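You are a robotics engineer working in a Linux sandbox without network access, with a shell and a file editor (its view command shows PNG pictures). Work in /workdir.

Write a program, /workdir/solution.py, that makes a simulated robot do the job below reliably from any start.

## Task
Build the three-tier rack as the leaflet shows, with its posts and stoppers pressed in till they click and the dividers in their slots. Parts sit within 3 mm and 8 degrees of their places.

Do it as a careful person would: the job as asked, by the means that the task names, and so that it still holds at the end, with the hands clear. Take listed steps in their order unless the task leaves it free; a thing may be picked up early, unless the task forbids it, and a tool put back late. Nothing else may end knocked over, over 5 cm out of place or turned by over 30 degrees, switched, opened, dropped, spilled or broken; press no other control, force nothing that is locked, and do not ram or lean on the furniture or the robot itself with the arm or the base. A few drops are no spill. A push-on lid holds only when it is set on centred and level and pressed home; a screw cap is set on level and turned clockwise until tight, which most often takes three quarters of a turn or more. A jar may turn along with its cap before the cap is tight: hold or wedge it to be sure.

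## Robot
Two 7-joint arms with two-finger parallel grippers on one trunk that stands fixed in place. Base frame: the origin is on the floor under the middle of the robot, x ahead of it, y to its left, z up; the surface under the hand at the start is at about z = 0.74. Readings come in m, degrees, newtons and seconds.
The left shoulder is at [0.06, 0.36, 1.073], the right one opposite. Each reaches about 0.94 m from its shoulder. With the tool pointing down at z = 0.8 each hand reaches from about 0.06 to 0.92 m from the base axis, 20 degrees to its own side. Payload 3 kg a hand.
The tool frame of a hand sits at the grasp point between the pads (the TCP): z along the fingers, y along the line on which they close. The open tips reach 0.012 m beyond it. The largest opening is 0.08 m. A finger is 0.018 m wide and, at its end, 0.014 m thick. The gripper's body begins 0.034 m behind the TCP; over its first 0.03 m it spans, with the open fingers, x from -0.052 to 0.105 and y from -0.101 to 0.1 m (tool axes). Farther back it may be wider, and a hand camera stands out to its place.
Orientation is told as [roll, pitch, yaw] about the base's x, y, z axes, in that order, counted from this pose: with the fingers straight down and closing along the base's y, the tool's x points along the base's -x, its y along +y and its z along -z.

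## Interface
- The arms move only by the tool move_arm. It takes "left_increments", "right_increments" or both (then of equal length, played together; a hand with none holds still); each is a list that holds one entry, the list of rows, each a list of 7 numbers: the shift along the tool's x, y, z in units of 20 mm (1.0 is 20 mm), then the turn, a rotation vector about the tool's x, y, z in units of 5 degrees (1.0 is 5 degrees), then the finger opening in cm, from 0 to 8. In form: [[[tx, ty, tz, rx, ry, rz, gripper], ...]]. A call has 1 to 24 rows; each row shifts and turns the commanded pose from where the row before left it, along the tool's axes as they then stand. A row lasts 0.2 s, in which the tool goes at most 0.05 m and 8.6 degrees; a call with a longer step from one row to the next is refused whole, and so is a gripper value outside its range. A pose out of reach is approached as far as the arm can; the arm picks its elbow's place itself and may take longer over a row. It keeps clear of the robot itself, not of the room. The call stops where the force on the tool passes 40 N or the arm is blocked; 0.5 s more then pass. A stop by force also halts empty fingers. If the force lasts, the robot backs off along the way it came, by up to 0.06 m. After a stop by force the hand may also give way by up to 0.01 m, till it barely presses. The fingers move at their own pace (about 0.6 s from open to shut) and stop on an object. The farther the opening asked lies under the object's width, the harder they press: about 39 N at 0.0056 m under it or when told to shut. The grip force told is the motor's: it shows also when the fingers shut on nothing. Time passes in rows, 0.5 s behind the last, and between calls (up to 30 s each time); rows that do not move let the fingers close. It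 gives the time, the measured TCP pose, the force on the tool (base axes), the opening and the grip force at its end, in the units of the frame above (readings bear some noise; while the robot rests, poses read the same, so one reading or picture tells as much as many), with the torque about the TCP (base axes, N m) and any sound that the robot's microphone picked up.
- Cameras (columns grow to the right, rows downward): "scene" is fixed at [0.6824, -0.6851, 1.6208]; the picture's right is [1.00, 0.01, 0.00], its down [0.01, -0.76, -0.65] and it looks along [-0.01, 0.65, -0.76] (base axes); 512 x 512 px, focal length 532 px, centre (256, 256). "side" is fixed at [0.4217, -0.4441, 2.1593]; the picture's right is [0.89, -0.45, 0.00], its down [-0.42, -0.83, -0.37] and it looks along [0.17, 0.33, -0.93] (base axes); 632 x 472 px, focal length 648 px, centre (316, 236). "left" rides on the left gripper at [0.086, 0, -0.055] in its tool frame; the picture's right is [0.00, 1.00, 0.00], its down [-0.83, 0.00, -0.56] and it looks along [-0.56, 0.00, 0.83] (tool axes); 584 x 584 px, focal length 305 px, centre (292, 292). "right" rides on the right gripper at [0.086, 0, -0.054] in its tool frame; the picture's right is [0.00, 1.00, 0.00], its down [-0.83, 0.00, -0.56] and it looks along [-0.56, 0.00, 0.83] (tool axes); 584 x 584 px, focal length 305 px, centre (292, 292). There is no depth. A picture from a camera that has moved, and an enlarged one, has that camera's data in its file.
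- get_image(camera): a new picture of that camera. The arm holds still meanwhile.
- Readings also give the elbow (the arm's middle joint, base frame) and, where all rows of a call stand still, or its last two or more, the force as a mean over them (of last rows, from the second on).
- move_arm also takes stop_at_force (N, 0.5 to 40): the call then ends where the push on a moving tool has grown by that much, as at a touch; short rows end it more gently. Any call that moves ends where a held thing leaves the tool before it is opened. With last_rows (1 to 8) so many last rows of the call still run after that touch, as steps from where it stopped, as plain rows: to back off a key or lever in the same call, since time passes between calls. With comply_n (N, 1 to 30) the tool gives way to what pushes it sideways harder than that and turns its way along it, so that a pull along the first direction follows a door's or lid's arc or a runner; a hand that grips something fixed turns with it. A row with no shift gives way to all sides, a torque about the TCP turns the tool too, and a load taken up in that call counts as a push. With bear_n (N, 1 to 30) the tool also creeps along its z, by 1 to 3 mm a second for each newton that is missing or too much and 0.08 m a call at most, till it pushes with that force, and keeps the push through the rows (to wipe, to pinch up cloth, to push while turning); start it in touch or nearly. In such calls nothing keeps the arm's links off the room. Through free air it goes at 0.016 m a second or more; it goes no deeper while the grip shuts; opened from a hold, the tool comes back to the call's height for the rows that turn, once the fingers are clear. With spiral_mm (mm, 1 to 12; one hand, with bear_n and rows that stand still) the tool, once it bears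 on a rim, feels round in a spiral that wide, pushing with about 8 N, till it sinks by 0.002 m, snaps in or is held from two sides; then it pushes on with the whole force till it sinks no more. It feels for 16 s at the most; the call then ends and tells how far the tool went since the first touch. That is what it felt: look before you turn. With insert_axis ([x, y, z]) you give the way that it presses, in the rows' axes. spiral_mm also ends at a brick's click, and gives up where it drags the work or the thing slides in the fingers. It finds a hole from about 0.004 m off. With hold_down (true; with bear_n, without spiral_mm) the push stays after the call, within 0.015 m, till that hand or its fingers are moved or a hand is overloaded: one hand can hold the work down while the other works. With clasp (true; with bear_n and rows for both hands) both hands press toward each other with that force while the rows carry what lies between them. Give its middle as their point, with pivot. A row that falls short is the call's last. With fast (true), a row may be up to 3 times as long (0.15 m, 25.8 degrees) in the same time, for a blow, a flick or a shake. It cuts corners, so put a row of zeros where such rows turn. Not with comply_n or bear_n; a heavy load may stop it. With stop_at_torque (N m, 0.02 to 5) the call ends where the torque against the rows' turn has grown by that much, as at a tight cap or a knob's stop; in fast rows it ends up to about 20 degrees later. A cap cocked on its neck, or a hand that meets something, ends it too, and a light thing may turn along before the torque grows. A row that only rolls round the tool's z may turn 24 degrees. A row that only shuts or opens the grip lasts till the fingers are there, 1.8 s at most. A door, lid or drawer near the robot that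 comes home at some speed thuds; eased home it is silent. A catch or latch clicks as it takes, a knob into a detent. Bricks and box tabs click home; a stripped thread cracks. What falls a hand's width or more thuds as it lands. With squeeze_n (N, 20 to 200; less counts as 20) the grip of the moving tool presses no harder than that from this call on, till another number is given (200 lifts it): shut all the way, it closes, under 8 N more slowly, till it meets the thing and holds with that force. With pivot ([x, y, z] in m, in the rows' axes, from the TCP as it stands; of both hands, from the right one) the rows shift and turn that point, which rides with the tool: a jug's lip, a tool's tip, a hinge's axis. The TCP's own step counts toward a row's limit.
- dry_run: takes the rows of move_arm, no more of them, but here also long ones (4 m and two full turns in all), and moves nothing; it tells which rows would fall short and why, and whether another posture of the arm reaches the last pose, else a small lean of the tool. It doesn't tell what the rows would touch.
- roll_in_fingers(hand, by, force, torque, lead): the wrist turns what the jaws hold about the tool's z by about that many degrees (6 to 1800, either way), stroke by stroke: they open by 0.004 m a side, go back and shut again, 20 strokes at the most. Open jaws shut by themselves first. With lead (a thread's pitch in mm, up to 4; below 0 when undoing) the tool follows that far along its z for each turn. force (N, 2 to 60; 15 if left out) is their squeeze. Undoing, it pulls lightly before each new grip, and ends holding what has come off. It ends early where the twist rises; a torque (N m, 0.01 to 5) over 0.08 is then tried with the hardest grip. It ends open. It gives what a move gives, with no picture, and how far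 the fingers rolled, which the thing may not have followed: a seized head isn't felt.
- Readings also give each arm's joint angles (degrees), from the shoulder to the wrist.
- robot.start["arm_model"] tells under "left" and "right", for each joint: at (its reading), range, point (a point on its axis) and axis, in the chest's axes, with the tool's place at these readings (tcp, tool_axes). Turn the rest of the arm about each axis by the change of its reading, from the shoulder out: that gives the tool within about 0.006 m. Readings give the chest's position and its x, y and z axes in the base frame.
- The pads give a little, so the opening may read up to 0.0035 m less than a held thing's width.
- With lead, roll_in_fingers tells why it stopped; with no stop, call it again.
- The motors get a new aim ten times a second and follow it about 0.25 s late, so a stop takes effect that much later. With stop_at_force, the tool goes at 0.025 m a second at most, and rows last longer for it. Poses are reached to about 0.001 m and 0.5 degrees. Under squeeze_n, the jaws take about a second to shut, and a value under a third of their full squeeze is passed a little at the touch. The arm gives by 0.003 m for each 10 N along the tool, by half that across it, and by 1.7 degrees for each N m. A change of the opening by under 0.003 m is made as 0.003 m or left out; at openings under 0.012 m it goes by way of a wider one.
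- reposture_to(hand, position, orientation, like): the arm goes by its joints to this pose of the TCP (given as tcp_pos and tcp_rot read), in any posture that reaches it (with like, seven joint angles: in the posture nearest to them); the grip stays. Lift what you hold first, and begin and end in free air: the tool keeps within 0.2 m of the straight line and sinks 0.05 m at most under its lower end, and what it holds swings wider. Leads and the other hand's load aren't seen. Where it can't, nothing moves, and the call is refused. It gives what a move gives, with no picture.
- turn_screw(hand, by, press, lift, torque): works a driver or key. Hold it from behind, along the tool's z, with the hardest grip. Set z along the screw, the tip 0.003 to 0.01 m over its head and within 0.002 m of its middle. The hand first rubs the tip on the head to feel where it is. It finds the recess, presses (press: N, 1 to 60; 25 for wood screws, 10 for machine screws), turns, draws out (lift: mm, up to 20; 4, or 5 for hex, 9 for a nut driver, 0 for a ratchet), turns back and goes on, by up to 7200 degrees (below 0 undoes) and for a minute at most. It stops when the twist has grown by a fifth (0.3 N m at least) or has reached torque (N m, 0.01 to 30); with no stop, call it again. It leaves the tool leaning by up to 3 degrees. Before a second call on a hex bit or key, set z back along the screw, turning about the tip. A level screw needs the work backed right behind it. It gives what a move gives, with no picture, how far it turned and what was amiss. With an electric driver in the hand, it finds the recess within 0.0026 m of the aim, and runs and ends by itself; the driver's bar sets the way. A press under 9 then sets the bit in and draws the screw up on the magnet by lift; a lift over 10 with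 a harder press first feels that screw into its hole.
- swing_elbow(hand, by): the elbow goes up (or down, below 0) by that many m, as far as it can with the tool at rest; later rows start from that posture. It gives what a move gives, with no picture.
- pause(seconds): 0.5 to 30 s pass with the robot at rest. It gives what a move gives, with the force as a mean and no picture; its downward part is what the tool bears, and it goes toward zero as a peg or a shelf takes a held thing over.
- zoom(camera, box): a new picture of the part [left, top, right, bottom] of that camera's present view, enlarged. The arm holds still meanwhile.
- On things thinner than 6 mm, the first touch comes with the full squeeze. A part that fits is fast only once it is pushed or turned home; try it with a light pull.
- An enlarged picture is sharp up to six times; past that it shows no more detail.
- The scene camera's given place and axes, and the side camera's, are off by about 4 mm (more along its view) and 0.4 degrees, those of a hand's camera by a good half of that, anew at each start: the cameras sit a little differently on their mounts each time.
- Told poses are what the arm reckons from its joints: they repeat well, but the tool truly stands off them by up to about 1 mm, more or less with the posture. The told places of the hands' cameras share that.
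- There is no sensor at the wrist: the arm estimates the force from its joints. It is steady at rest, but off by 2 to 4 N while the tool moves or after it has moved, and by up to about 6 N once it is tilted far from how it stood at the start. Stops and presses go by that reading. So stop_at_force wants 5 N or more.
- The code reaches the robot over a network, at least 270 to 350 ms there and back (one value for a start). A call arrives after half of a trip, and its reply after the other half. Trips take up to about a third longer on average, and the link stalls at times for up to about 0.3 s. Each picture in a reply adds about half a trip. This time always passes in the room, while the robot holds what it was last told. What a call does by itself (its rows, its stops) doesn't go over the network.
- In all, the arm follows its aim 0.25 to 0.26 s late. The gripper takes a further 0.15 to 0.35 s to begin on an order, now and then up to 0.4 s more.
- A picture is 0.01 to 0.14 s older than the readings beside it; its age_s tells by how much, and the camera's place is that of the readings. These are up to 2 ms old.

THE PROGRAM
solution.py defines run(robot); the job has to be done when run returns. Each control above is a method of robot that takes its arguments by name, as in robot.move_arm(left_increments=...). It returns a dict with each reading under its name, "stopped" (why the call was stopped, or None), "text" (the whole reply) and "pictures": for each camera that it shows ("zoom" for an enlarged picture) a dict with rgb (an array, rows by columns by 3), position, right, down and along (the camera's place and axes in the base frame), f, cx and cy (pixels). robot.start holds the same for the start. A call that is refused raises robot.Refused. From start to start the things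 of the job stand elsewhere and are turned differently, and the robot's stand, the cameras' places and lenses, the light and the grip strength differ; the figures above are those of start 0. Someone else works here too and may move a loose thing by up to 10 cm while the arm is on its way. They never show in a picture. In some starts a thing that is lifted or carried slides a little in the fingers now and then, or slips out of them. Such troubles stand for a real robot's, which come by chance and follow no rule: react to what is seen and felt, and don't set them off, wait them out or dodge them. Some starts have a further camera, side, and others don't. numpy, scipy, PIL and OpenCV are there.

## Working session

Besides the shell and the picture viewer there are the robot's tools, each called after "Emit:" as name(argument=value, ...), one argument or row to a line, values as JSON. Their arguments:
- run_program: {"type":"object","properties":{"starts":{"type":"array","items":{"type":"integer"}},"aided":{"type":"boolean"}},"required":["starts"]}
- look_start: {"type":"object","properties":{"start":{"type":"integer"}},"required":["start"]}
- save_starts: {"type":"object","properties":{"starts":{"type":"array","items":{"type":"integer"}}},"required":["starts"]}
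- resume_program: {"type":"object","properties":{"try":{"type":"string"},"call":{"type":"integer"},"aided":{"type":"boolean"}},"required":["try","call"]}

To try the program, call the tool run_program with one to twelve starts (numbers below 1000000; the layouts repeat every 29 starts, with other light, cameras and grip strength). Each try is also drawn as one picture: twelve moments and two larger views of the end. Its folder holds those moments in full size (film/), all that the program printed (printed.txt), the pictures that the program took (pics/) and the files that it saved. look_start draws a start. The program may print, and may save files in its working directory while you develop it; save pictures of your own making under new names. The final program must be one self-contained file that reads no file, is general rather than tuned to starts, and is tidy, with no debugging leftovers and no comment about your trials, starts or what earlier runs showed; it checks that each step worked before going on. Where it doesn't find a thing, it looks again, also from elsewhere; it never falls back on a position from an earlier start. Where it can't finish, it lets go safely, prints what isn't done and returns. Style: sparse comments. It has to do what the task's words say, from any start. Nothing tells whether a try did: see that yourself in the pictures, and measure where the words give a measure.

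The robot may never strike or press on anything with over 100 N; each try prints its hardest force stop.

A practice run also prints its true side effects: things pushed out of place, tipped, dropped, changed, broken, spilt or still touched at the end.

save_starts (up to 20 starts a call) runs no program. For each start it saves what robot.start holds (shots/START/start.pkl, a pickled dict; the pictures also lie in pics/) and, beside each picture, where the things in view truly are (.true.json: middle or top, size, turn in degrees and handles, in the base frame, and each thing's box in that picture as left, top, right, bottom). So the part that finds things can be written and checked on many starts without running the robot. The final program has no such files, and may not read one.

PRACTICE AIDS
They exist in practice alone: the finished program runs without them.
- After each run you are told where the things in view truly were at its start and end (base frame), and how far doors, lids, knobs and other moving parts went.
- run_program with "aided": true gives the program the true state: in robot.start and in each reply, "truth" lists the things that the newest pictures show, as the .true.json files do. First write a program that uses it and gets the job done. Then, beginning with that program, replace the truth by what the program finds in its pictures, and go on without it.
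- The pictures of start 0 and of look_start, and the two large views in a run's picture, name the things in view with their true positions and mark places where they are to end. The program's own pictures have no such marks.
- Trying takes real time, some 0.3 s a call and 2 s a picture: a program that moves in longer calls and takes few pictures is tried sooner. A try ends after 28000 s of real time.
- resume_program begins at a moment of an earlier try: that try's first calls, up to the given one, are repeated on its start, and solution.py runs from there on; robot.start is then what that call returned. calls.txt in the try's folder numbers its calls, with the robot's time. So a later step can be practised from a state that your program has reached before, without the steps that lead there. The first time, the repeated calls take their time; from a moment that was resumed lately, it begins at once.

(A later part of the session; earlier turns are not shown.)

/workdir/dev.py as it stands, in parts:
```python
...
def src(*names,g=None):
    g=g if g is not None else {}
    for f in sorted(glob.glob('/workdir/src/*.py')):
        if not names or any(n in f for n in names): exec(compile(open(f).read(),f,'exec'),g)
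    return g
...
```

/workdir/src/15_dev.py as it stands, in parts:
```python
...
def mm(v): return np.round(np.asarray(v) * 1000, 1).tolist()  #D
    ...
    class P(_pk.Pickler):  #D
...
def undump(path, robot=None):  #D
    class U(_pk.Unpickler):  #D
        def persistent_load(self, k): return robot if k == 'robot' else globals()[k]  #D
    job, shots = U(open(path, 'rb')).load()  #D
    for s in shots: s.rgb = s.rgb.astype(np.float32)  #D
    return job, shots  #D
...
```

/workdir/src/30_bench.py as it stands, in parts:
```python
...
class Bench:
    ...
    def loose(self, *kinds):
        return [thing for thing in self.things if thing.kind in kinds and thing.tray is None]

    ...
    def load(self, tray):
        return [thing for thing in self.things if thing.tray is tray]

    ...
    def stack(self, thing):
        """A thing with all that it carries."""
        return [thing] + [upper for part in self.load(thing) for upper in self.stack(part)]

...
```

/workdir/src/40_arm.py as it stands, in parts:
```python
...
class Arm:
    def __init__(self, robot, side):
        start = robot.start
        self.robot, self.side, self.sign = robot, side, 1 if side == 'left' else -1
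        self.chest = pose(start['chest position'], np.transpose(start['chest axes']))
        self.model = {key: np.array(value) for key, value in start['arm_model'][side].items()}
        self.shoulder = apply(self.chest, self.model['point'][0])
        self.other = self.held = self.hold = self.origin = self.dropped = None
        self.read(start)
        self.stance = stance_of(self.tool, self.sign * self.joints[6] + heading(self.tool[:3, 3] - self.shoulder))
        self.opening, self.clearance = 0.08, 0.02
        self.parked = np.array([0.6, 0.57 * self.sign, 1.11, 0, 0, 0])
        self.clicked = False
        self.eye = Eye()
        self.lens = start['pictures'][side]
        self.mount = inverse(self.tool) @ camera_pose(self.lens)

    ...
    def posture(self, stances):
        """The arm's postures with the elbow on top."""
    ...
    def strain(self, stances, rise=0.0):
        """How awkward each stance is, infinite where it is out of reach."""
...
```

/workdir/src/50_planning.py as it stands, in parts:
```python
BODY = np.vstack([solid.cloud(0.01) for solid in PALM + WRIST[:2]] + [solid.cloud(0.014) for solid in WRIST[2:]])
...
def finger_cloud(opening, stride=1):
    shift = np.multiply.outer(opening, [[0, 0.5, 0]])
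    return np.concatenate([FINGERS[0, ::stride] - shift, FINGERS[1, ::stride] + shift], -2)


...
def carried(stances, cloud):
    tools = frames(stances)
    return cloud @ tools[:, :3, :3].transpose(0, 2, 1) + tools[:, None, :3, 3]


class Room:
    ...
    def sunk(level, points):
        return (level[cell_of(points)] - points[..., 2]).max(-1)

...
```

View /workdir/runs/031_start168/v047_search.jpg

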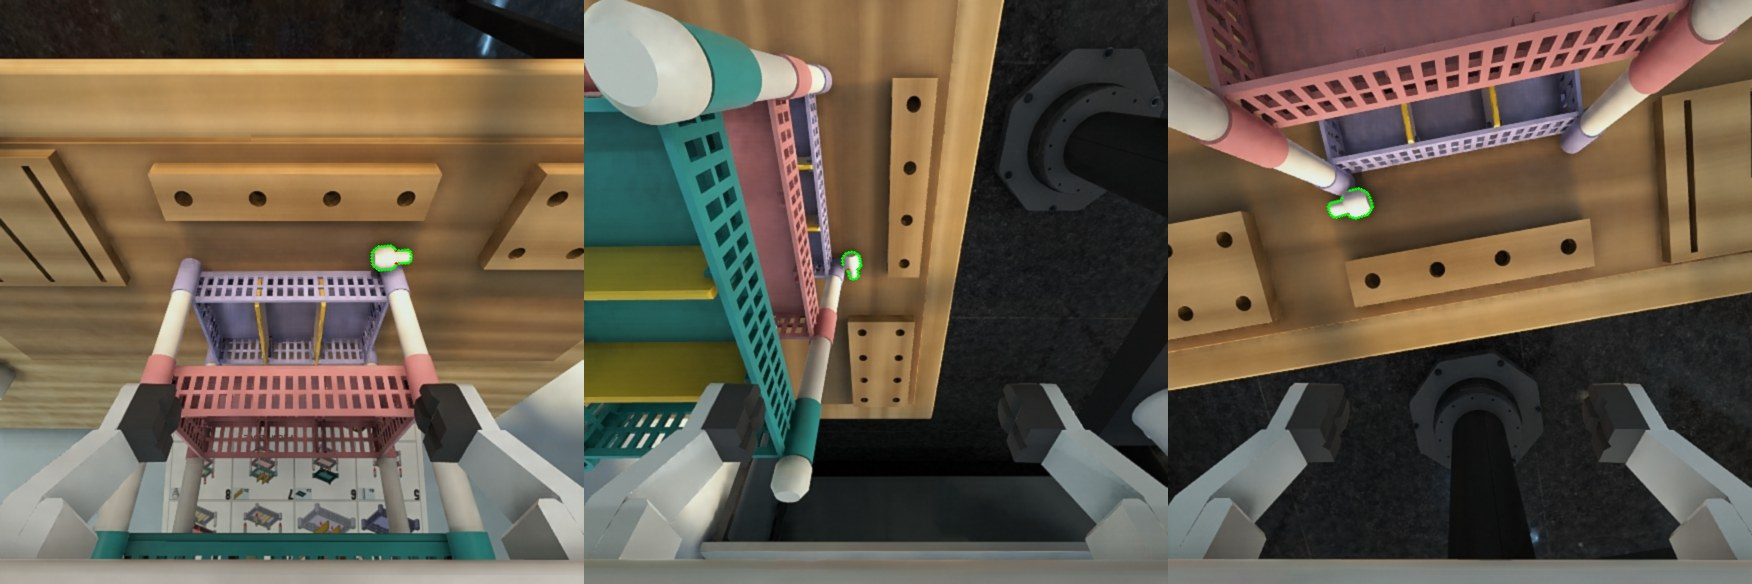

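```bash
cd /workdir/runs/031_start168 && ls pics | head -20 | tr '\n' ' '; ls pics | wc -l; cat pics/$(ls pics | grep json | head -1) | head -c 600; echo; head -5 calls.txt | cut -c1-200; cat > /workdir/t_track.py <<'EOF'
import sys,json,glob,numpy as np,cv2
d=sys.argv[1]; cx,cy=map(float,sys.argv[2:4]); half=float(sys.argv[4]) if len(sys.argv)>4 else .1
lo,hi=(int(sys.argv[5]),int(sys.argv[6])) if len(sys.argv)>5 else (0,9999)
n=150; g=np.linspace(half,-half,n); P=np.stack(np.broadcast_arrays(cx+g[:,None],cy+g[None],.76),-1)
tiles=[]
for f in sorted(glob.glob(d+'/pics/*.json')):
    k=int(f.split('/')[-1].split('_')[0])
    if 'true' in f or not lo<=k<=hi: continue
    c=json.load(open(f))
    if 'along' not in c: continue
    q=P-np.array(c['position']); z=q@c['along']; u=c['cx']+c['f']*(q@c['right'])/z; v=c['cy']+c['f']*(q@c['down'])/z
    im=cv2.imread(glob.glob(f[:-5]+'.[pj][np]g')[0])
    if z.min()<=0 or not (0<u[n//2,n//2]<im.shape[1] and 0<v[n//2,n//2]<im.shape[0]): continue
    t=cv2.remap(im,u.astype('f4'),v.astype('f4'),cv2.INTER_LINEAR); cv2.putText(t,f.split('/')[-1][:-5],(2,12),0,.4,(0,255,0)); tiles.append(t)
while len(tiles)%10: tiles.append(tiles[0]*0)
cv2.imwrite('/tmp/track.jpg',np.vstack([np.hstack(tiles[i:i+10]) for i in range(0,len(tiles),10)]))
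print(len(tiles))
EOF
python3 /workdir/t_track.py . 0.635 -0.01 0.09
```

```text
000_left.json 000_left.png 000_right.json 000_right.png 000_scene.json 000_scene.png 000_side.json 000_side.png 002_left.json 002_left.png 004_right.json 004_right.png 007_left.json 007_left.png 011_left.json 011_left.png 013_left.json 013_left.png 016_right.json 016_right.png 196
{"position": [0.5564, 0.2084, 1.0517], "right": [0.0009, 1.0, -0.0019], "down": [0.8266, 0.0002, 0.5629], "along": [0.5629, -0.0021, -0.8266], "f": 305.4, "cx": 292.0, "cy": 292.0, "age_s": 0.047}
1 1.5 s move_arm
2 1.9 s get_image
3 3.7 s move_arm
4 4.1 s get_image
5 8.3 s move_arm
60
```

View /tmp/track.jpg

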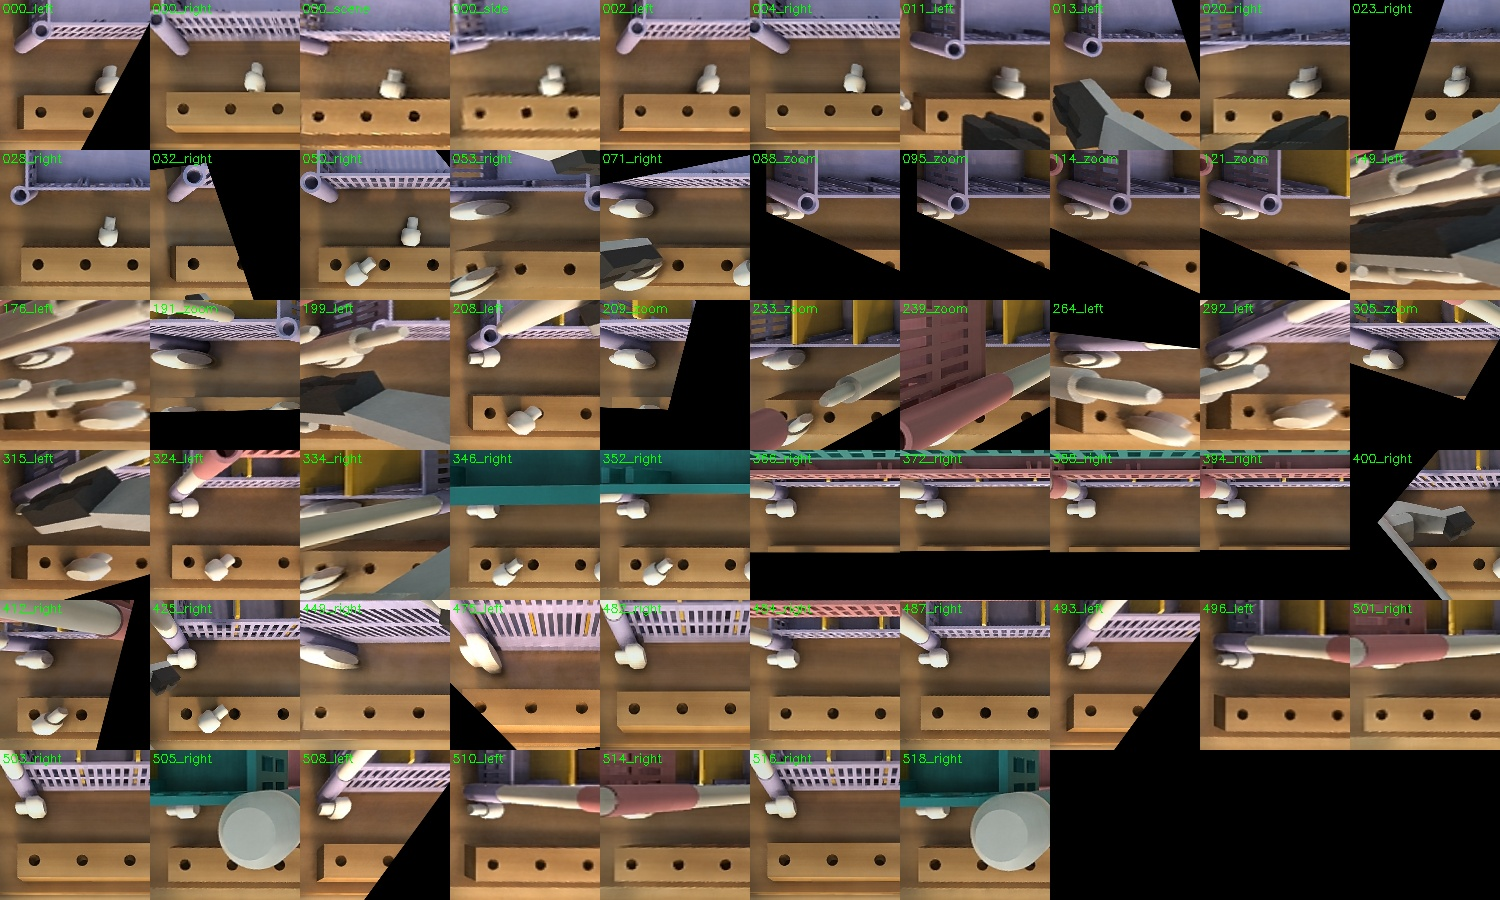

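```bash
cd /workdir && cat t_why.py && sed -n 1,175p src/40_arm.py && grep -n -A12 'PALM' src/10_geometry.py | head -50
```

```text
from dev import *
import time,sys,os
G=src(); globals().update(G)
job,shots=undump('/workdir/'+sys.argv[1]); kind=sys.argv[2]
os.chdir("/tmp"); open("log.txt","w")
room=job.room()
for g in job.bench.loose(kind):
  if len(sys.argv)>3 and g.colour!=sys.argv[3]: continue
  print(g,g.middle,lean(g.pose),g.pose[2,:3])
  for arm in job.arms:
    P,O,C=(np.array(v) for v in zip(*seizes(g))); P=arm.unwound(P); S=arm.strain(P,0.05)
    ok=np.isfinite(S)
    T=room.sunk(room.firm,carried(P,finger_cloud(O,1))); B=room.sunk(room.snug,carried(P,BODY)); fa=room.sunk(room.broad,arm.forearm(P))<-0.07
    print(arm.side,len(P),ok.sum(),(ok&(T<SLACK)).sum(),(ok&(B<SLACK)).sum(),(ok&fa).sum())
    for k in np.argsort(np.maximum(T,B)+(~ok))[:6]: print('   ',st(P[k]),round(S[k],1),mm([T[k],B[k]]),fa[k])


BALLS = MM * np.array([(0, -35, -5, 32), (0, 35, -5, 32), (0, -70, -70, 48), (0, 0, -70, 55), (0, 70, -70, 48),
                       (85, 0, -72, 38), (0, 0, -140, 80), (0, 0, -210, 70)])
FOREARM = np.array([(along / 5, 0) for along in range(6)] + [(0, 0.08), (0.25, 0.065)])
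Posture = namedtuple('Posture', 'stretch roll bend twist wrist hinge elbow')


class Trouble(Exception):
    """A step went wrong and may be tried again."""


def frames(stances):
    """A stance is x, y, z, yaw, roll and pitch, which tips the hand about its closing axis."""
    stances = np.atleast_2d(stances)
    (cy, cr, cp), (sy, sr, sp), zero = np.cos(stances[:, 3:].T * DEG), np.sin(stances[:, 3:].T * DEG), 0 * stances[:, 0]
    return np.array([[sy * sr * sp - cy * cp, -sy * cr, -cy * sp - sy * sr * cp, stances[:, 0]],
                     [-sy * cp - cy * sr * sp, cy * cr, cy * sr * cp - sy * sp, stances[:, 1]],
                     [cr * sp, sr, -cr * cp, stances[:, 2]], [zero, zero, zero, zero + 1]]).transpose(2, 0, 1)


def stance_of(tool, yaw):
    angles = Rotation.from_matrix(tool[..., :3, :3] @ DOWN).as_euler('ZXY', degrees=True)
    angles[..., 0] = yaw + wrap(angles[..., 0] - yaw)
    return np.concatenate([tool[..., :3, 3], angles], -1)


def raised(stance, height):
    return stance + np.array([0, 0, height, 0, 0, 0])


def paced(path, step, turn=7.5):
    """Even steps along a path of stances."""
    path = np.asarray(path)
    moves = np.diff(path, axis=0)
    spans = np.maximum(np.linalg.norm(moves[:, :3], axis=1) / step, np.abs(moves[:, 3:]).sum(1) / turn)
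    clock = np.concatenate([[0], np.cumsum(spans + 1e-9)])
    ticks = np.linspace(0, clock[-1], int(np.ceil(clock[-1])) + 1)
    return np.column_stack([np.interp(ticks, clock, values) for values in path.T])


def rows_along(path, opening):
    tools = frames(path)
    steps = np.linalg.inv(tools[:-1]) @ tools[1:]
    turns = Rotation.from_matrix(steps[:, :3, :3]).as_rotvec(degrees=True)
    return np.column_stack([steps[:, :3, 3] / 0.02, turns / 5, np.full(len(steps), opening * 100)]).tolist()


class Arm:
    def __init__(self, robot, side):
        start = robot.start
        self.robot, self.side, self.sign = robot, side, 1 if side == 'left' else -1
        self.chest = pose(start['chest position'], np.transpose(start['chest axes']))
        self.model = {key: np.array(value) for key, value in start['arm_model'][side].items()}
        self.shoulder = apply(self.chest, self.model['point'][0])
        self.other = self.held = self.hold = self.origin = self.dropped = None
        self.read(start)
        self.stance = stance_of(self.tool, self.sign * self.joints[6] + heading(self.tool[:3, 3] - self.shoulder))
        self.opening, self.clearance = 0.08, 0.02
        self.parked = np.array([0.6, 0.57 * self.sign, 1.11, 0, 0, 0])
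        self.clicked = False
        self.eye = Eye()
        self.lens = start['pictures'][side]
        self.mount = inverse(self.tool) @ camera_pose(self.lens)

    def read(self, reply):
        turn = Rotation.from_euler('xyz', reply[f'{self.side}_tcp_rot'], degrees=True).as_matrix() @ DOWN
        self.tool = pose(reply[f'{self.side}_tcp_pos'], turn)
        self.joints = np.array(reply[f'{self.side}_joint angles'])
        self.force = np.array(reply[f'{self.side}_force'])
        self.width = reply[f'{self.side}_grip_width']
        self.time = reply['t']  #D
        if self.held:
            self.held.pose = self.tool @ self.hold

    def follow(self, path, **options):
        """Plays a path that begins at the present stance. Gives the reason if it was stopped."""
        rows = rows_along(path, self.opening)
        spoil(self, rows, options); path = np.vstack([path] + [path[-1:]] * 9)  #D
        for first in range(0, len(rows), 24):
            try:
                reply = self.robot.move_arm(**{f'{self.side}_increments': [rows[first:first + 24]]}, **options)
            except self.robot.Refused as refusal:
                raise Trouble(f'a move was refused: {refusal}') from None
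            self.read(reply)
            self.other.read(reply)
            self.clicked |= any(word in reply['text'] for word in ('snap', 'click'))
            aim = path[min(first + 24, len(rows))]
            # The joints move in small steps, so only a part of a small error is taken up.
            share = 1 if reply['stopped'] or self.miss(aim) > 2.5 * MM else 0.35
            self.stance = aim + share * (stance_of(self.tool, aim[3]) - aim)
            note_reply(self, reply, aim, options)  #D
            self.check_grip('left the tool' in (reply['stopped'] or ''))
            self.other.check_grip()
            if reply['stopped']:
                return reply['stopped']
        return None

    def check_grip(self, gone=False):
        if self.held and (gone and not self.clicked or self.width < 1.2 * MM):
            self.dropped, self.held = self.held, None
            raise Trouble(f'the {self.dropped} slipped out')

    def line(self, goal, step=0.02, **options):
        return self.follow(paced([self.stance, goal], step), **options)

    def go(self, path):
        stopped = self.follow(path)
        if stopped:
            raise Trouble(f'the {self.side} arm was stopped: {stopped}')

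    def miss(self, goal):
        error = stance_of(self.tool, goal[3]) - goal
        return np.linalg.norm(error[:3]) + 0.06 * DEG * np.linalg.norm(error[3:])

    def settle(self, goal):
        for _ in range(3):
            self.go(paced([self.stance, goal], 0.012))
            if self.miss(goal) < 1.7 * MM:
                return
        if self.miss(goal) > 4 * MM:
            raise Trouble(f'the {self.side} arm falls short')

    def lower(self, depth, force, step):
        return self.line(raised(self.stance, -depth), step, stop_at_force=force)

    def lift(self, height, step=0.01):
        self.go(paced([self.stance, raised(self.stance, height)], step))

    def press(self):
        """Pushes down harder and harder till something clicks."""
        for force in (16, 24, 32, 37):
            if not self.clicked:
                self.lower(0.004 + force * 0.6 * MM, force, 0.0012)

    def ease(self):
        """Takes the push off what the hand has set down."""
        for _ in range(3):
            if self.force[2] > 6:
                self.line(raised(self.stance, (self.force[2] - 3) * 0.35 * MM))

    def grip(self, opening):
        self.opening = opening
        self.follow(np.array([self.stance, self.stance]))

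    def take(self, thing, clearance):
        """Notes how a thing is held, and the opening that lets it go."""
        self.held, self.hold, self.clearance, self.clicked = thing, inverse(self.tool) @ thing.pose, clearance, False

    def release(self, opening):
        self.held = None
        self.grip(opening)

    def linkage(self, joints):
        """The tool's pose in the chest's axes at these joint angles, and how it moves with each of them."""
        frame, axes = np.eye(4), []
        for angle, point, axis in zip(joints - self.model['at'], self.model['point'], self.model['axis']):
            axes.append((apply(frame, point), frame[:3, :3] @ axis))
            turn = spin(unit(axis) * angle * DEG)
            frame = frame @ pose(point - turn @ point, turn)
        tool = frame @ pose(self.model['tcp'], self.model['tool_axes'].T)
        return tool, np.array([[*np.cross(axis, tool[:3, 3] - point), *(0.15 * axis)] for point, axis in axes]).T

    def offset(self, joints, goal):
        """How far a pose in the chest's axes is from the tool's at these joint angles, and the joints' effects."""
        tool, rates = self.linkage(joints)
        turn = Rotation.from_matrix(goal[:3, :3] @ tool[:3, :3].T).as_rotvec()
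        return np.concatenate([goal[:3, 3] - tool[:3, 3], 0.15 * turn]), rates

    def solved(self, joints, goal, free=1):
        """The joint angles that reach a pose by the least motion, as the arm itself would."""
        for _ in range(3):
            error, rates = self.offset(joints, goal)
            rates = rates * free
            step = np.linalg.solve(rates.T @ rates + 1e-5 * np.eye(7), rates.T @ error) / DEG
155:PALM = [block((-20, 20), (-101, 101), (-110, -34)), block((-52, -20), (-17, 17), (-85, -46))]
156-WRIST = [block((75, 110), (-13, 13), (-84, -50)), block((20, 100), (-13, 13), (-105, -70)),
157-         turned([(-270, 48), (-110, 48)]), turned([(-160, 30), (-116, 30)], -0.043, 0.043)]
158-
159-
160-def fingers(opening):
161-    return [Solid([(x * MM, side * (opening / 2 + y * MM), z * MM) for x in (-9, 9)
162-                   for y, z in ((0, 12), (12, 12), (14.5, 9), (14.5, -7), (26, -22), (26, -34), (0, -34))])
163-            for side in (-1, 1)]
```

```bash
cd /workdir && sed -n 1,60p runs/031_start168/log.txt | cut -c1-200 | tail -32; python3 t_why.py /workdir/runs/031_start168/trouble0968.pkl stopper 2>&1 | tail -30
```

```text
   grip (0.5568 0.1017 0.7661 187.7 0.0 22.0) 0.033 cost 7.40
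      t66 r (0.5568 0.1013 0.8071 187.5 0.0 21.8) err [0.2, -0.3, 0.1] [0.1, 0.0, -0.1] F [-0.6, 1.7, -0.2] w 0.0333 q [34, 40, 9, 106, -50, 23, -104]   
      t67 r (0.5571 0.1022 0.8081 187.5 0.0 21.8) err [0.3, 0.5, 0.0] [-0.2, 0.0, -0.2] F [-0.8, 1.9, -0.3] w 0.0333 q [34, 40, 9, 106, -49, 23, -104]   
      t68 r (0.5570 0.1019 0.7995 187.5 0.1 21.8) err [0.2, 0.2, 0.4] [-0.2, 0.1, -0.2] F [-0.4, 1.8, -0.4] w 0.0333 q [34, 41, 8, 105, -50, 22, -103]   
      t70 r (0.5570 0.1015 0.7660 187.8 0.1 22.1) err [0.2, -0.2, -0.1] [0.1, 0.1, 0.1] F [0.8, 0.6, -0.3] w 0.0333 q [36, 46, 6, 103, -53, 20, -100] {'stop_at_force': 10}  
      t72 r (0.5570 0.1013 0.7659 187.8 0.1 22.1) err [0.1, -0.3, -0.2] [0.0, 0.1, 0.1] F [0.9, 0.6, -0.4] w 0.021 q [36, 46, 6, 103, -53, 20, -100]   
      t73 r (0.5567 0.1012 0.7954 187.8 0.1 22.1) err [-0.2, -0.3, -0.6] [0.0, 0.0, 0.0] F [0.8, 0.8, -0.6] w 0.021 q [34, 42, 8, 105, -51, 22, -102]   
   aim (0.5854 0.0096 0.7814 130.0 0.0 22.0) 6.4
      t77 r (0.5855 0.0095 0.8061 130.3 -0.3 22.0) err [0.1, -0.1, -0.3] [0.3, -0.3, -0.0] F [-1.1, 0.4, -2.8] w 0.021 q [37, 39, 2, 104, -36, 42, -64]   
      t78 r (0.5851 0.0093 0.7997 129.9 0.0 22.2) err [-0.3, -0.3, 0.3] [-0.1, 0.0, 0.2] F [-1.2, 0.1, -1.2] w 0.021 q [37, 40, 2, 104, -36, 42, -63]   
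      t81 r (0.5858 0.0103 0.7816 129.9 0.0 22.1) err [0.4, 0.7, 3.2] [-0.1, 0.0, 0.1] F [0.1, -1.0, -0.8] w 0.021 q [38, 42, 1, 102, -36, 41, -62] {'stop_at_force': 7} stopped in row 8 (right hand): 
      t82 r (0.5858 0.0094 0.7817 129.9 0.0 22.1) err [0.0, -0.9, 0.1] [0.0, 0.0, 0.0] F [0.0, -0.8, -1.6] w 0.0328 q [37, 42, 1, 103, -36, 41, -62]   
      t84 r (0.5858 0.0096 0.8165 129.9 0.0 22.1) err [0.0, -0.4, -0.1] [0.0, 0.0, 0.0] F [0.5, 0.8, 0.2] w 0.0328 q [37, 38, 2, 104, -35, 44, -64]   
      t85 r (0.5855 0.0095 0.8312 130.0 -0.0 22.1) err [0.1, -0.1, -0.2] [0.0, -0.0, 0.1] F [0.2, 1.4, 0.0] w 0.0328 q [36, 36, 3, 104, -35, 45, -65]   
      t87 r (0.5851 0.0095 0.8415 130.0 0.0 22.2) err [-0.3, -0.1, 0.1] [0.0, 0.0, 0.2] F [0.0, -0.1, -0.2] w 0.0798 q [36, 35, 3, 105, -35, 46, -66]   
   confirm white stopper 0.86 moved [-2.4, -3.1, 0.0] lean 91 turn -0.1
   picture v002_at_stopper
relay stopper 216 [2.9, 3.0, 3.0, 3.1, 3.3, 3.4, 3.8, 3.9] 6.8
pick white stopper at [ 0.6617 -0.1896  0.7604] right cost 6.77 (0.6617 -0.1896 0.7630 110.8 0.0 0.0)
      t98 r (0.6611 -0.1896 0.8076 110.9 -0.1 -0.4) err [-0.6, -0.0, -0.4] [0.1, -0.1, -0.4] F [-1.0, 1.9, -1.9] w 0.0798 q [5, 36, 11, 110, -10, 35, -89]   
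   confirm white stopper 0.85 moved [3.9, 1.3, 0.4] lean 91 turn 0.1
   picture v003_at_stopper
   grip (0.6656 -0.1883 0.7634 110.9 0.0 0.0) 0.033 cost 6.88
      t100 r (0.6614 -0.1894 0.8043 110.9 0.0 -0.3) err [-0.1, 0.2, -0.6] [0.0, 0.0, -0.2] F [-0.1, 1.6, -0.9] w 0.033 q [5, 36, 11, 110, -10, 35, -88]   
      t102 r (0.6658 -0.1884 0.8048 110.9 0.2 0.1) err [0.2, -0.1, -0.6] [-0.0, 0.2, 0.1] F [0.6, 1.8, -1.3] w 0.033 q [6, 37, 10, 108, -11, 36, -88]   
      t103 r (0.6658 -0.1883 0.7964 110.9 0.2 0.1) err [0.2, -0.0, 0.0] [-0.0, 0.2, 0.1] F [0.7, 1.5, -1.5] w 0.033 q [6, 38, 10, 108, -11, 35, -88]   
      t105 r (0.6657 -0.1881 0.7633 110.9 0.2 0.1) err [0.1, 0.2, -0.1] [-0.0, 0.2, 0.1] F [0.9, 2.6, -0.9] w 0.033 q [6, 42, 9, 107, -12, 32, -87] {'stop_at_force': 10}  
      t106 r (0.6656 -0.1882 0.7632 110.9 -0.1 -0.3) err [-0.0, 0.0, -0.2] [-0.0, -0.2, -0.3] F [0.6, 2.2, -0.5] w 0.0207 q [6, 42, 10, 107, -12, 32, -88]   
      t108 r (0.6656 -0.1879 0.7934 111.0 -0.1 -0.3) err [-0.0, 0.3, 0.1] [0.1, -0.1, -0.2] F [0.2, 2.3, -2.5] w 0.0207 q [5, 38, 11, 108, -11, 34, -88]   
   aim (0.5852 -0.1103 0.7789 130.0 0.0 -0.8) 6.2
      t110 r (0.5847 -0.1106 0.8035 130.1 -0.1 -0.7) err [-0.5, -0.3, -0.4] [0.1, -0.1, 0.1] F [-0.8, 1.1, -0.8] w 0.0207 q [10, 32, 15, 120, -14, 30, -96]   
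      t112 r (0.5851 -0.1105 0.8041 130.1 0.0 -0.6) err [0.1, -0.1, 0.3] [0.1, 0.0, 0.2] F [-1.1, 0.8, -1.8] w 0.0207 q [26, 30, 0, 120, 1, 30, -106] elbow  
Traceback (most recent call last):
  File "/workdir/t_why.py", line 4, in <module>
    job,shots=undump('/workdir/'+sys.argv[1]); kind=sys.argv[2]
              ~~~~~~^^^^^^^^^^^^^^^^^^^^^^^^^
  File "/workdir/src/15_dev.py", line 43, in undump
    job, shots = U(open(path, 'rb')).load()  #D
                   ~~~~^^^^^^^^^^^^
FileNotFoundError: [Errno 2] No such file or directory: '/workdir//workdir/runs/031_start168/trouble0968.pkl'
```

```bash
cd /workdir && python3 t_why.py runs/031_start168/trouble0968.pkl stopper 2>&1 | tail -30; sed -n 175,323p src/40_arm.py
```

```text
white stopper [0.6557 0.0348 0.7602] 89.54972832571515 [ 0.9998 -0.018   0.0079]
left 1584 1014 115 0 572
    (0.6492 0.0384 0.7657 -160.9 0.0 45.0) 1.0 [-1.9, 164.1] True
    (0.6492 0.0384 0.7657 -160.9 0.0 45.0) 1.0 [-1.9, 164.1] True
    (0.6603 0.0411 0.7657 -175.9 0.0 30.0) 1.0 [-1.8, 166.9] True
    (0.6603 0.0411 0.7657 -175.9 0.0 30.0) 1.0 [-1.8, 166.9] True
    (0.6503 0.0404 0.7653 -175.9 0.0 22.0) 0.7 [-1.8, 169.2] True
    (0.6503 0.0404 0.7653 -175.9 0.0 22.0) 0.7 [-1.8, 169.2] True
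right 1584 934 101 0 610
    (0.6518 0.0412 0.7657 169.1 0.0 45.0) 0.9 [-1.8, 164.1] True
    (0.6603 0.0411 0.7658 184.1 0.0 38.0) 1.5 [-1.8, 166.8] True
    (0.6553 0.0408 0.7658 184.1 0.0 38.0) 1.5 [-1.8, 166.8] True
    (0.6503 0.0404 0.7658 184.1 0.0 38.0) 1.5 [-1.8, 166.8] True
    (0.6503 0.0404 0.7658 184.1 0.0 38.0) 1.5 [-1.8, 166.8] True
    (0.6553 0.0408 0.7658 184.1 0.0 38.0) 1.5 [-1.8, 166.8] True
            step = np.linalg.solve(rates.T @ rates + 1e-5 * np.eye(7), rates.T @ error) / DEG
            joints = joints + np.clip(step, -10, 10)
        return joints

    def reposture(self, stance, like):
        orientation = Rotation.from_matrix(frames(stance)[0, :3, :3] @ DOWN).as_euler('xyz', degrees=True)
        try:
            reply = self.robot.reposture_to(hand=self.side, position=stance[:3].tolist(),
                                            orientation=orientation.tolist(), like=list(map(float, like)))
        except self.robot.Refused:
            note('      refused', st(stance), np.rint(like))  #D
            return False
        self.read(reply)
        self.stance = stance if self.miss(stance) < 5 * MM else self.unwound(stance_of(self.tool, 0.0))
        note_reply(self, reply, stance, 'elbow')  #D
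        self.check_grip()
        return True

    def raise_elbow(self, slack):
        """Brings the elbow back on top, where the plans expect it. The tool may stray by the slack meanwhile."""
        if abs(self.joints[2]) < 14:
            return
        kept, joints, postures = self.linkage(self.joints)[0], self.joints, []
        free, (low, high) = np.arange(7) != 2, self.model['range'].T

        def stray(angles):
            return np.linalg.norm(self.offset(angles, kept)[0])

        for twist in np.linspace(joints[2], 0, int(abs(joints[2]) / 3) + 1)[1:]:
            joints = self.solved(np.where(free, joints, twist), kept, free)
            if stray(joints) < 2 * MM and (joints > low + 6).all() and (joints < high - 6).all():
                postures.append(joints)
        while postures and abs(self.joints[2] - postures[-1][2]) > 8:
            near = [k for k, like in enumerate(postures) if stray((self.joints + like) / 2) < slack]
            if not near or not self.reposture(self.stance, postures[near[-1]]):
                return
            postures = postures[near[-1] + 1:]

    def glide(self, path):
        """Follows a path through free air, with a halt wherever the elbow would drift too far."""
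        first, joints = 0, self.joints
        for k, tool in enumerate(inverse(self.chest) @ frames(path)):
            joints = self.solved(joints, tool)
            if abs(joints[2]) > 45 and first + 2 < k < len(path) - 2:
                self.go(np.vstack([self.stance, path[first + 1:k + 1]]))
                self.raise_elbow(0.012)
                first, joints = k, self.joints
        self.go(np.vstack([self.stance, path[first + 1:]]))

    def untangle(self):
        """Goes by the joints to the parking place if the arm has wound itself into another posture."""
        if abs(self.joints[2]) > 70 or abs(self.joints[4]) > 130 or self.joints[5] < -10:
            note('   UNTANGLE', self.joints)  #D
            self.follow(paced([self.stance, raised(self.stance, max(1.2 - self.stance[2], 0.01))], 0.02))
            for height in (0.1, 0.2, 0.3):
                if self.reposture(raised(self.parked, height), (-20, 5, 0, 100, 0, 75, -20)):
                    return

    def shot(self, about=None, size=None):
        """A picture from the hand camera, enlarged to show this size about a point if one is given."""
        if about is None:
            picture = self.robot.get_image(camera=self.side)['pictures'][self.side]
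        else:
            x, y, depth = apply(inverse(self.tool @ self.mount), about)
            f, centre = self.lens['f'], np.array([self.lens['cx'], self.lens['cy']])
            half = int(np.clip(size / 2 * f / max(depth, 0.05), 50, centre.min() - 1))
            middle = np.clip(centre + f * np.array([x, y]) / max(depth, 0.05), half, 2 * centre - half).astype(int)
            box = [*(middle - half).tolist(), *(middle + half).tolist()]
            picture = self.robot.zoom(camera=self.side, box=box)['pictures']['zoom']
        return Shot(picture, self.eye, [(self.tool, fingers(self.width) + PALM),
                                        (self.other.tool, fingers(self.other.width) + PALM + WRIST)])

    def posture(self, stances):
        """The arm's postures with the elbow on top."""
        stances = np.atleast_2d(stances)
        tools = frames(stances)
        pointing = tools[:, :3, 2]
        flange = tools[:, :3, 3] - 0.207 * pointing
        offset = square(flange - self.shoulder, pointing)
        stretch = np.linalg.norm(flange - 0.088 * offset - self.shoulder, axis=1)
        roll, bend = 0, 180
        for _ in range(5):
            wrist = flange - 0.088 * offset
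            span = np.linalg.norm(wrist - self.shoulder, axis=1, keepdims=True)
            line = (wrist - self.shoulder) / span
            up = square(UP, line)
            along = np.minimum((span ** 2 + 0.3266 ** 2 - 0.3928 ** 2) / (2 * span), 0.3266)
            elbow = self.shoulder + along * line + np.sqrt(np.maximum(0.3266 ** 2 - along ** 2, 0)) * up
            forearm = unit(wrist - elbow)
            forearm = 0.978 * forearm - 0.21 * square(up, forearm)
            offset = square(forearm, pointing)
            hinge = np.cross(offset, pointing)
            roll = np.maximum(roll, between(hinge, np.cross(up, line)))
            bend = np.minimum(bend, between(forearm, pointing))
        twist = np.arctan2(-(offset * tools[:, :3, 1]).sum(1), -(offset * tools[:, :3, 0]).sum(1)) / DEG
        wound = stances[:, 3] - heading(stances[:, :3] - self.shoulder)
        return Posture(stretch, roll, bend, self.sign * (wound + wrap(twist - wound)), wrist, hinge, elbow)

    def unwound(self, stances):
        """The same poses with the yaw counted within the wrist's range."""
        middle = heading(stances[..., :3] - self.shoulder) - 45 * self.sign
        return np.concatenate([stances[..., :3], (middle + wrap(stances[..., 3] - middle))[..., None],
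                               stances[..., 4:]], -1)

    def strain(self, stances, rise=0.0):
        """How awkward each stance is, infinite where it is out of reach."""
        stances = np.atleast_2d(stances)
        stretch, roll, bend, twist, *_ = self.posture(stances)
        cramp = np.maximum(0.44 - stretch, 0) / 0.05
        stretch = np.maximum(stretch, self.posture(raised(stances, rise)).stretch - 0.004)
        cost = ((np.maximum(stretch - 0.64, 0) / 0.06) ** 2 + 2 * ramp(stretch, 0.7, 0.717) + cramp ** 2
                + 1.5 * (np.maximum(25 - bend, 0) / 18) ** 2 + (np.maximum(roll - 75, 0) / 40) ** 2
                + 0.5 * (stances[:, 5] / 45) ** 2 + 0.5 * ((twist + 30) / 160) ** 2)
        possible = (stretch < 0.717) & (bend > 11) & (roll < 115) & (np.abs(twist + 45) < 155)
        return np.where(possible & (np.abs(stances[:, 5]) < 100), cost, np.inf)

    def aimed(self, point, yaw, pitch, distance, gaze=34):
        """The stance that shows a point at this angle from the fingers' direction."""
        stance = np.array([0, 0, 0, yaw, 0, pitch], float)
        stance[:3] = point - apply(frames(stance)[0], self.mount[:3, 3] + distance * spin([0, -gaze * DEG, 0]) @ UP)
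        return stance

    def bulk(self, stances):
        """Balls that cover the arm and what it holds."""
        balls = BALLS
        if self.held:
            cloud = apply(self.hold, CLOUDS[self.held.kind])
            balls = np.vstack([balls, np.pad(cloud[::len(cloud) // 30], ((0, 0), (0, 1)), constant_values=0.02)])
        hand = np.vstack([apply(tool, balls[:, :3]) for tool in frames(stances)])
        forearm = self.forearm(stances).reshape(-1, 3)
        radii = np.tile(balls[:, 3], len(hand) // len(balls))
        return np.vstack([hand, forearm]), np.concatenate([radii, np.full(len(forearm), 0.075)])

    def gap(self, stances):
        """How far these stances keep from the other arm."""
        (mine, my_radii), (its, its_radii) = self.bulk(stances), self.other.bulk(self.other.stance)
        return (np.linalg.norm(mine[:, None] - its, axis=2) - my_radii[:, None] - its_radii).min()

    def hides(self, points, cameras):
        """Which of these cameras the hand's body keeps from seeing all of the points."""
        back, hidden = inverse(self.tool), np.zeros(len(cameras), bool)
        for point, solid in itertools.product(apply(back, points), PALM + WRIST):
            hidden |= np.isfinite(solid.entry(point, unit(apply(back, cameras) - point)))
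        return hidden

    def forearm(self, stances):
        """Points along the forearm and on the plate at its inner side."""
        wrist, hinge, elbow = (value[:, None] for value in self.posture(stances)[4:])
        return wrist + FOREARM[:, :1] * (elbow - wrist) - self.sign * FOREARM[:, 1:] * hinge
```

```bash
cd /workdir && cat > t_x.py <<'EOF'
from dev import *
import os
G=src(); globals().update(G)
job,shots=undump('/workdir/runs/031_start168/trouble0968.pkl'); os.chdir('/tmp')
room=job.room(); g=job.bench.loose('stopper')[0]
print(job.left.model['range'])
for arm in job.arms:
  for yaw in (-15,0,15):
    for p in (-30,-38,-45,-52,-60):
      s=np.array([.6507,.0408,.7657,yaw,0,p]); P=arm.posture(s)
      print(arm.side,yaw,p,[round(float(v[0]),2) for v in P[:4]],'wrist',P.wrist[0].round(2),round(arm.strain(s)[0],1),mm([room.sunk(room.firm,carried(s,finger_cloud(.038)))[0],room.sunk(room.snug,carried(s,BODY))[0]]))
EOF
python3 t_x.py; grep -n -A32 'def confirm' src/30_bench.py; for s in 161 151 153; do echo == $s; grep -n -B3 -A3 'confirm.* 0\.[0-3][0-9]* moved' runs/031_start$s/log.txt | cut -c1-150; grep -E 'found|^    ' runs/031_start$s/log.txt | grep -v '^      t' | head -12; done
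```

```text
[[-164.  164.]
 [ -99.   99.]
 [-164.  164.]
 [   6.  174.]
 [-164.  164.]
 [ -33.  179.]
 [-209.  119.]]
left -15 -30 [0.52, 142.55, 10.76, 154.56] wrist [0.5  0.13 0.91] inf [258.4, 190.7]
left -15 -38 [0.52, 161.21, 8.82, 168.12] wrist [0.53 0.16 0.91] inf [258.0, 184.3]
left -15 -45 [0.51, 161.84, 11.9, 153.72] wrist [0.57 0.12 0.96] inf [256.5, 19.5]
left -15 -52 [0.51, 165.6, 20.99, 160.9] wrist [0.55 0.1  0.96] inf [256.9, 39.2]
left -15 -60 [0.52, 169.35, 32.68, 167.23] wrist [0.52 0.09 0.94] inf [255.2, 53.6]
left 0 -30 [0.53, 105.45, 12.93, 118.74] wrist [0.53 0.13 0.93] inf [-1.8, 190.7]
left 0 -38 [0.52, 127.53, 16.19, 133.05] wrist [0.54 0.12 0.94] inf [-1.7, 184.3]
left 0 -45 [0.52, 136.5, 21.08, 139.64] wrist [0.55 0.11 0.95] inf [-1.9, 16.7]
left 0 -52 [0.51, 141.58, 27.91, 148.51] wrist [0.53 0.09 0.95] inf [-2.2, 30.2]
left 0 -60 [0.51, 144.84, 37.49, 156.38] wrist [0.51 0.08 0.94] inf [-2.9, 53.6]
left 15 -30 [0.54, 81.13, 21.24, 106.72] wrist [0.54 0.1  0.95] 0.7 [-1.8, 194.4]
left 15 -38 [0.53, 99.87, 25.49, 123.11] wrist [0.54 0.09 0.95] inf [-1.7, 125.3]
left 15 -45 [0.53, 109.63, 30.65, 133.6] wrist [0.53 0.08 0.95] inf [-1.9, 19.5]
left 15 -52 [0.53, 115.67, 36.8, 141.82] wrist [0.52 0.06 0.95] inf [-2.2, 39.2]
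left 15 -60 [0.53, 119.89, 44.75, 149.0] wrist [0.5  0.05 0.93] inf [-2.9, 61.5]
right -15 -30 [0.59, 63.36, 26.97, 99.8] wrist [ 0.54 -0.02  0.95] 0.6 [258.4, 190.7]
right -15 -38 [0.58, 81.52, 30.09, 114.67] wrist [ 0.53 -0.01  0.95] inf [258.0, 184.3]
right -15 -45 [0.58, 92.88, 34.44, 125.18] wrist [ 0.52 -0.    0.95] inf [256.5, 19.5]
right -15 -52 [0.57, 100.78, 39.85, 133.54] wrist [0.51 0.01 0.94] inf [256.9, 39.2]
right -15 -60 [0.57, 106.92, 46.84, 140.96] wrist [0.5  0.02 0.93] inf [255.2, 53.6]
right 0 -30 [0.57, 78.0, 17.26, 93.88] wrist [ 0.54 -0.05  0.94] 0.8 [-1.8, 190.7]
right 0 -38 [0.56, 104.95, 19.74, 116.73] wrist [ 0.54 -0.04  0.94] inf [-1.7, 184.3]
right 0 -45 [0.56, 118.42, 23.81, 128.82] wrist [ 0.54 -0.03  0.94] inf [-1.9, 16.7]
right 0 -52 [0.56, 126.33, 29.4, 138.6] wrist [ 0.53 -0.02  0.94] inf [-2.2, 30.2]
right 0 -60 [0.56, 131.67, 37.35, 147.52] wrist [ 0.51 -0.01  0.93] inf [-2.9, 53.6]
right 15 -30 [0.56, 100.6, 9.4, 115.39] wrist [ 0.51 -0.06  0.91] inf [-1.8, 194.4]
right 15 -38 [0.56, 136.0, 13.44, 149.2] wrist [ 0.52 -0.08  0.91] inf [-1.7, 125.3]
right 15 -45 [0.55, 147.34, 12.98, 145.48] wrist [ 0.56 -0.07  0.94] inf [-1.9, 19.5]
right 15 -52 [0.55, 153.44, 19.57, 148.55] wrist [ 0.55 -0.04  0.95] inf [-2.2, 39.2]
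right 15 -60 [0.55, 157.73, 29.72, 157.85] wrist [ 0.53 -0.03  0.94] inf [-2.9, 61.5]
227:    def confirm(self, shots, thing):
228-        """Corrects the pose of a loose thing. Tells whether it is still there, or too hidden to say otherwise."""
229-        guesses, freedom = [Thing(thing.kind, thing.colour, thing.pose)], {}
230-        if thing.kind in RADIUS and not thing.upright:
231-            bearings = heading(-thing.pose[:3, 2]) + np.arange(0, 360, 60 if thing.kind == 'stopper' else 180)
232-            guesses += [lying(thing.kind, thing.middle, bearing, tipped) for bearing in bearings
233-                        for tipped in ((90, 73) if thing.kind == 'stopper' else (90,))]
234-            freedom = dict(rise=1, tilt=0.2)
235-        found, score = self.best_of(shots, guesses, thing, **freedom)
236-        note(f'   confirm {thing} {score:.2f} moved', mm(found.middle - thing.middle), 'lean', round(lean(found.pose)), 'turn', round(wrap(heading(found.pose[:3, 1]) - heading(thing.pose[:3, 1])), 1))  #D
237-        if score > 0.45:
238-            self.move(thing, found.pose)
239-        return score > 0.45 or sum(len(shot.outline(thing, self.scene)[0]) for shot in shots) < 30
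240-
241-    def stack(self, thing):
242-        """A thing with all that it carries."""
243-        return [thing] + [upper for part in self.load(thing) for upper in self.stack(part)]
244-
245-    def move(self, thing, frame):
246-        motion = frame @ inverse(thing.pose)
247-        for part in self.stack(thing):
248-            moved = motion @ part.pose
249-            part.pose = pose(moved[:3, 3], Rotation.from_matrix(moved[:3, :3]).as_matrix())
250-
251-    def missing(self, kind):
252-        return COUNTS[kind] - sum(thing.kind == kind for thing in self.things)
253-
254-    def find_trays(self, shots, least=0.5):
255-        for colour in TRAYS:
256-            if self.tray(colour) is None:
257-                for guess in level_trays(shots, colour, BOARD):
258-                    self.admit(shots, [guess], least)
259-
== 161
    lavender tray [ 0.7474 -0.0477  0.7693] lean 0 head 90.7
    pink tray [0.7899 0.228  0.7693] lean 0 head 88.6
    teal tray [ 0.8009 -0.3252  0.7691] lean 0 head 85.4
    white stopper [ 0.6113 -0.1897  0.7603] lean 90 head 42.1
    white stopper [0.5443 0.0362 0.752 ] lean 102 head 17.4
    white stopper [0.8643 0.0418 0.7603] lean 90 head 6.4
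    white stopper [ 0.8796 -0.1177  0.7601] lean 91 head -159.5
== 151
72-      t144 l (0.6155 0.0256 0.8319 -17.9 0.0 -2.1) err [0.1, -0.2, -0.0] [0.2, 0.0, -0.3] F [0.5, -0.4, -0.9] w 0.0801 q [40, 36, -10, 106, 8, 37, 
73-      t146 l (0.6239 0.0420 0.8126 15.5 -0.2 -12.1) err [-0.1, -0.0, -0.1] [-0.0, -0.2, -0.1] F [0.1, -0.5, -0.1] w 0.0801 q [52, 38, -21, 111, 9, 
74-      t148 l (0.6238 0.0417 0.8128 15.4 0.2 -11.9) err [-0.2, -0.3, 0.2] [-0.0, 0.3, 0.1] F [1.4, -0.8, -0.4] w 0.0801 q [33, 36, -3, 111, -16, 26,
75:   confirm white stopper 0.00 moved [0.0, 0.0, 0.0] lean 89 turn 0.0
76-   picture v005_at_stopper
77-search [0.6187 0.0423] {'tray': 0, 'post': 0, 'divider': 0, 'stopper': 1}
78-      t151 l (0.5541 0.0412 0.9398 0.1 -0.1 -15.0) err [-0.6, 0.3, -0.2] [0.1, -0.1, -0.0] F [1.8, -1.4, 0.8] w 0.0801 q [32, 12, 1, 127, -18, 29, 
    lavender tray [ 0.8127 -0.065   0.7692] lean 0 head 89.4
    pink tray [0.7767 0.2257 0.769 ] lean 0 head 90.6
    teal tray [ 0.7892 -0.3043  0.7688] lean 0 head 90.6
    white stopper [0.6208 0.0944 0.7601] lean 90 head 119.3
    white stopper [0.6736 0.1171 0.7601] lean 90 head -162.7
    white stopper [0.6187 0.0423 0.7598] lean 89 head -14.5
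    white stopper [ 0.5545 -0.1716  0.7597] lean 94 head -14.2
   found white stopper [0.6782 0.0001 0.7609] lean 88
== 153
617-      t950 l (0.7110 0.2926 0.8013 -79.8 -0.2 35.7) err [-0.6, 0.4, -0.2] [0.1, 0.0, -0.0] F [0.4, -1.3, -0.5] w 0.0328 q [16, 48, -3, 87, -33, 65
618-      t952 l (0.7104 0.2928 0.8158 -79.8 0.2 35.3) err [-0.9, 0.2, -0.0] [0.2, 0.2, -0.1] F [0.1, -1.0, 0.1] w 0.0328 q [16, 47, -3, 88, -33, 65, 
619-      t953 l (0.7109 0.2932 0.8254 -79.9 -0.1 35.1) err [-0.4, 0.6, -0.4] [0.1, -0.1, -0.3] F [-0.1, -2.3, -0.4] w 0.08 q [16, 46, -3, 88, -33, 66
620:   confirm white stopper 0.18 moved [-10.1, 7.0, -1.0] lean 89 turn 0.6
621-   picture v050_at_stopper
622-search [0.7102 0.2988] {'tray': 0, 'post': 0, 'divider': 0, 'stopper': 1}
623-      t959 l (0.6460 0.2982 0.9400 -0.2 -0.1 -14.9) err [-0.1, 0.6, 0.0] [-0.2, -0.1, 0.1] F [-0.1, -1.8, -1.5] w 0.08 q [9, 12, -3, 129, -2, 24, 
    lavender tray [ 0.7849 -0.054   0.7691] lean 0 head 68.9
    pink tray [0.834  0.298  0.7688] lean 0 head 11.8
    teal tray [ 0.7897 -0.3162  0.769 ] lean 0 head 90.0
    white stopper [ 0.5826 -0.201   0.7601] lean 90 head 86.8
    white stopper [ 0.6239 -0.1677  0.7601] lean 90 head 59.5
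    white stopper [0.5868 0.0921 0.7602] lean 90 head 155.3
    white stopper [0.8244 0.1407 0.7599] lean 90 head 161.0
   found white stopper [0.6946 0.3056 0.7622] lean 71
```

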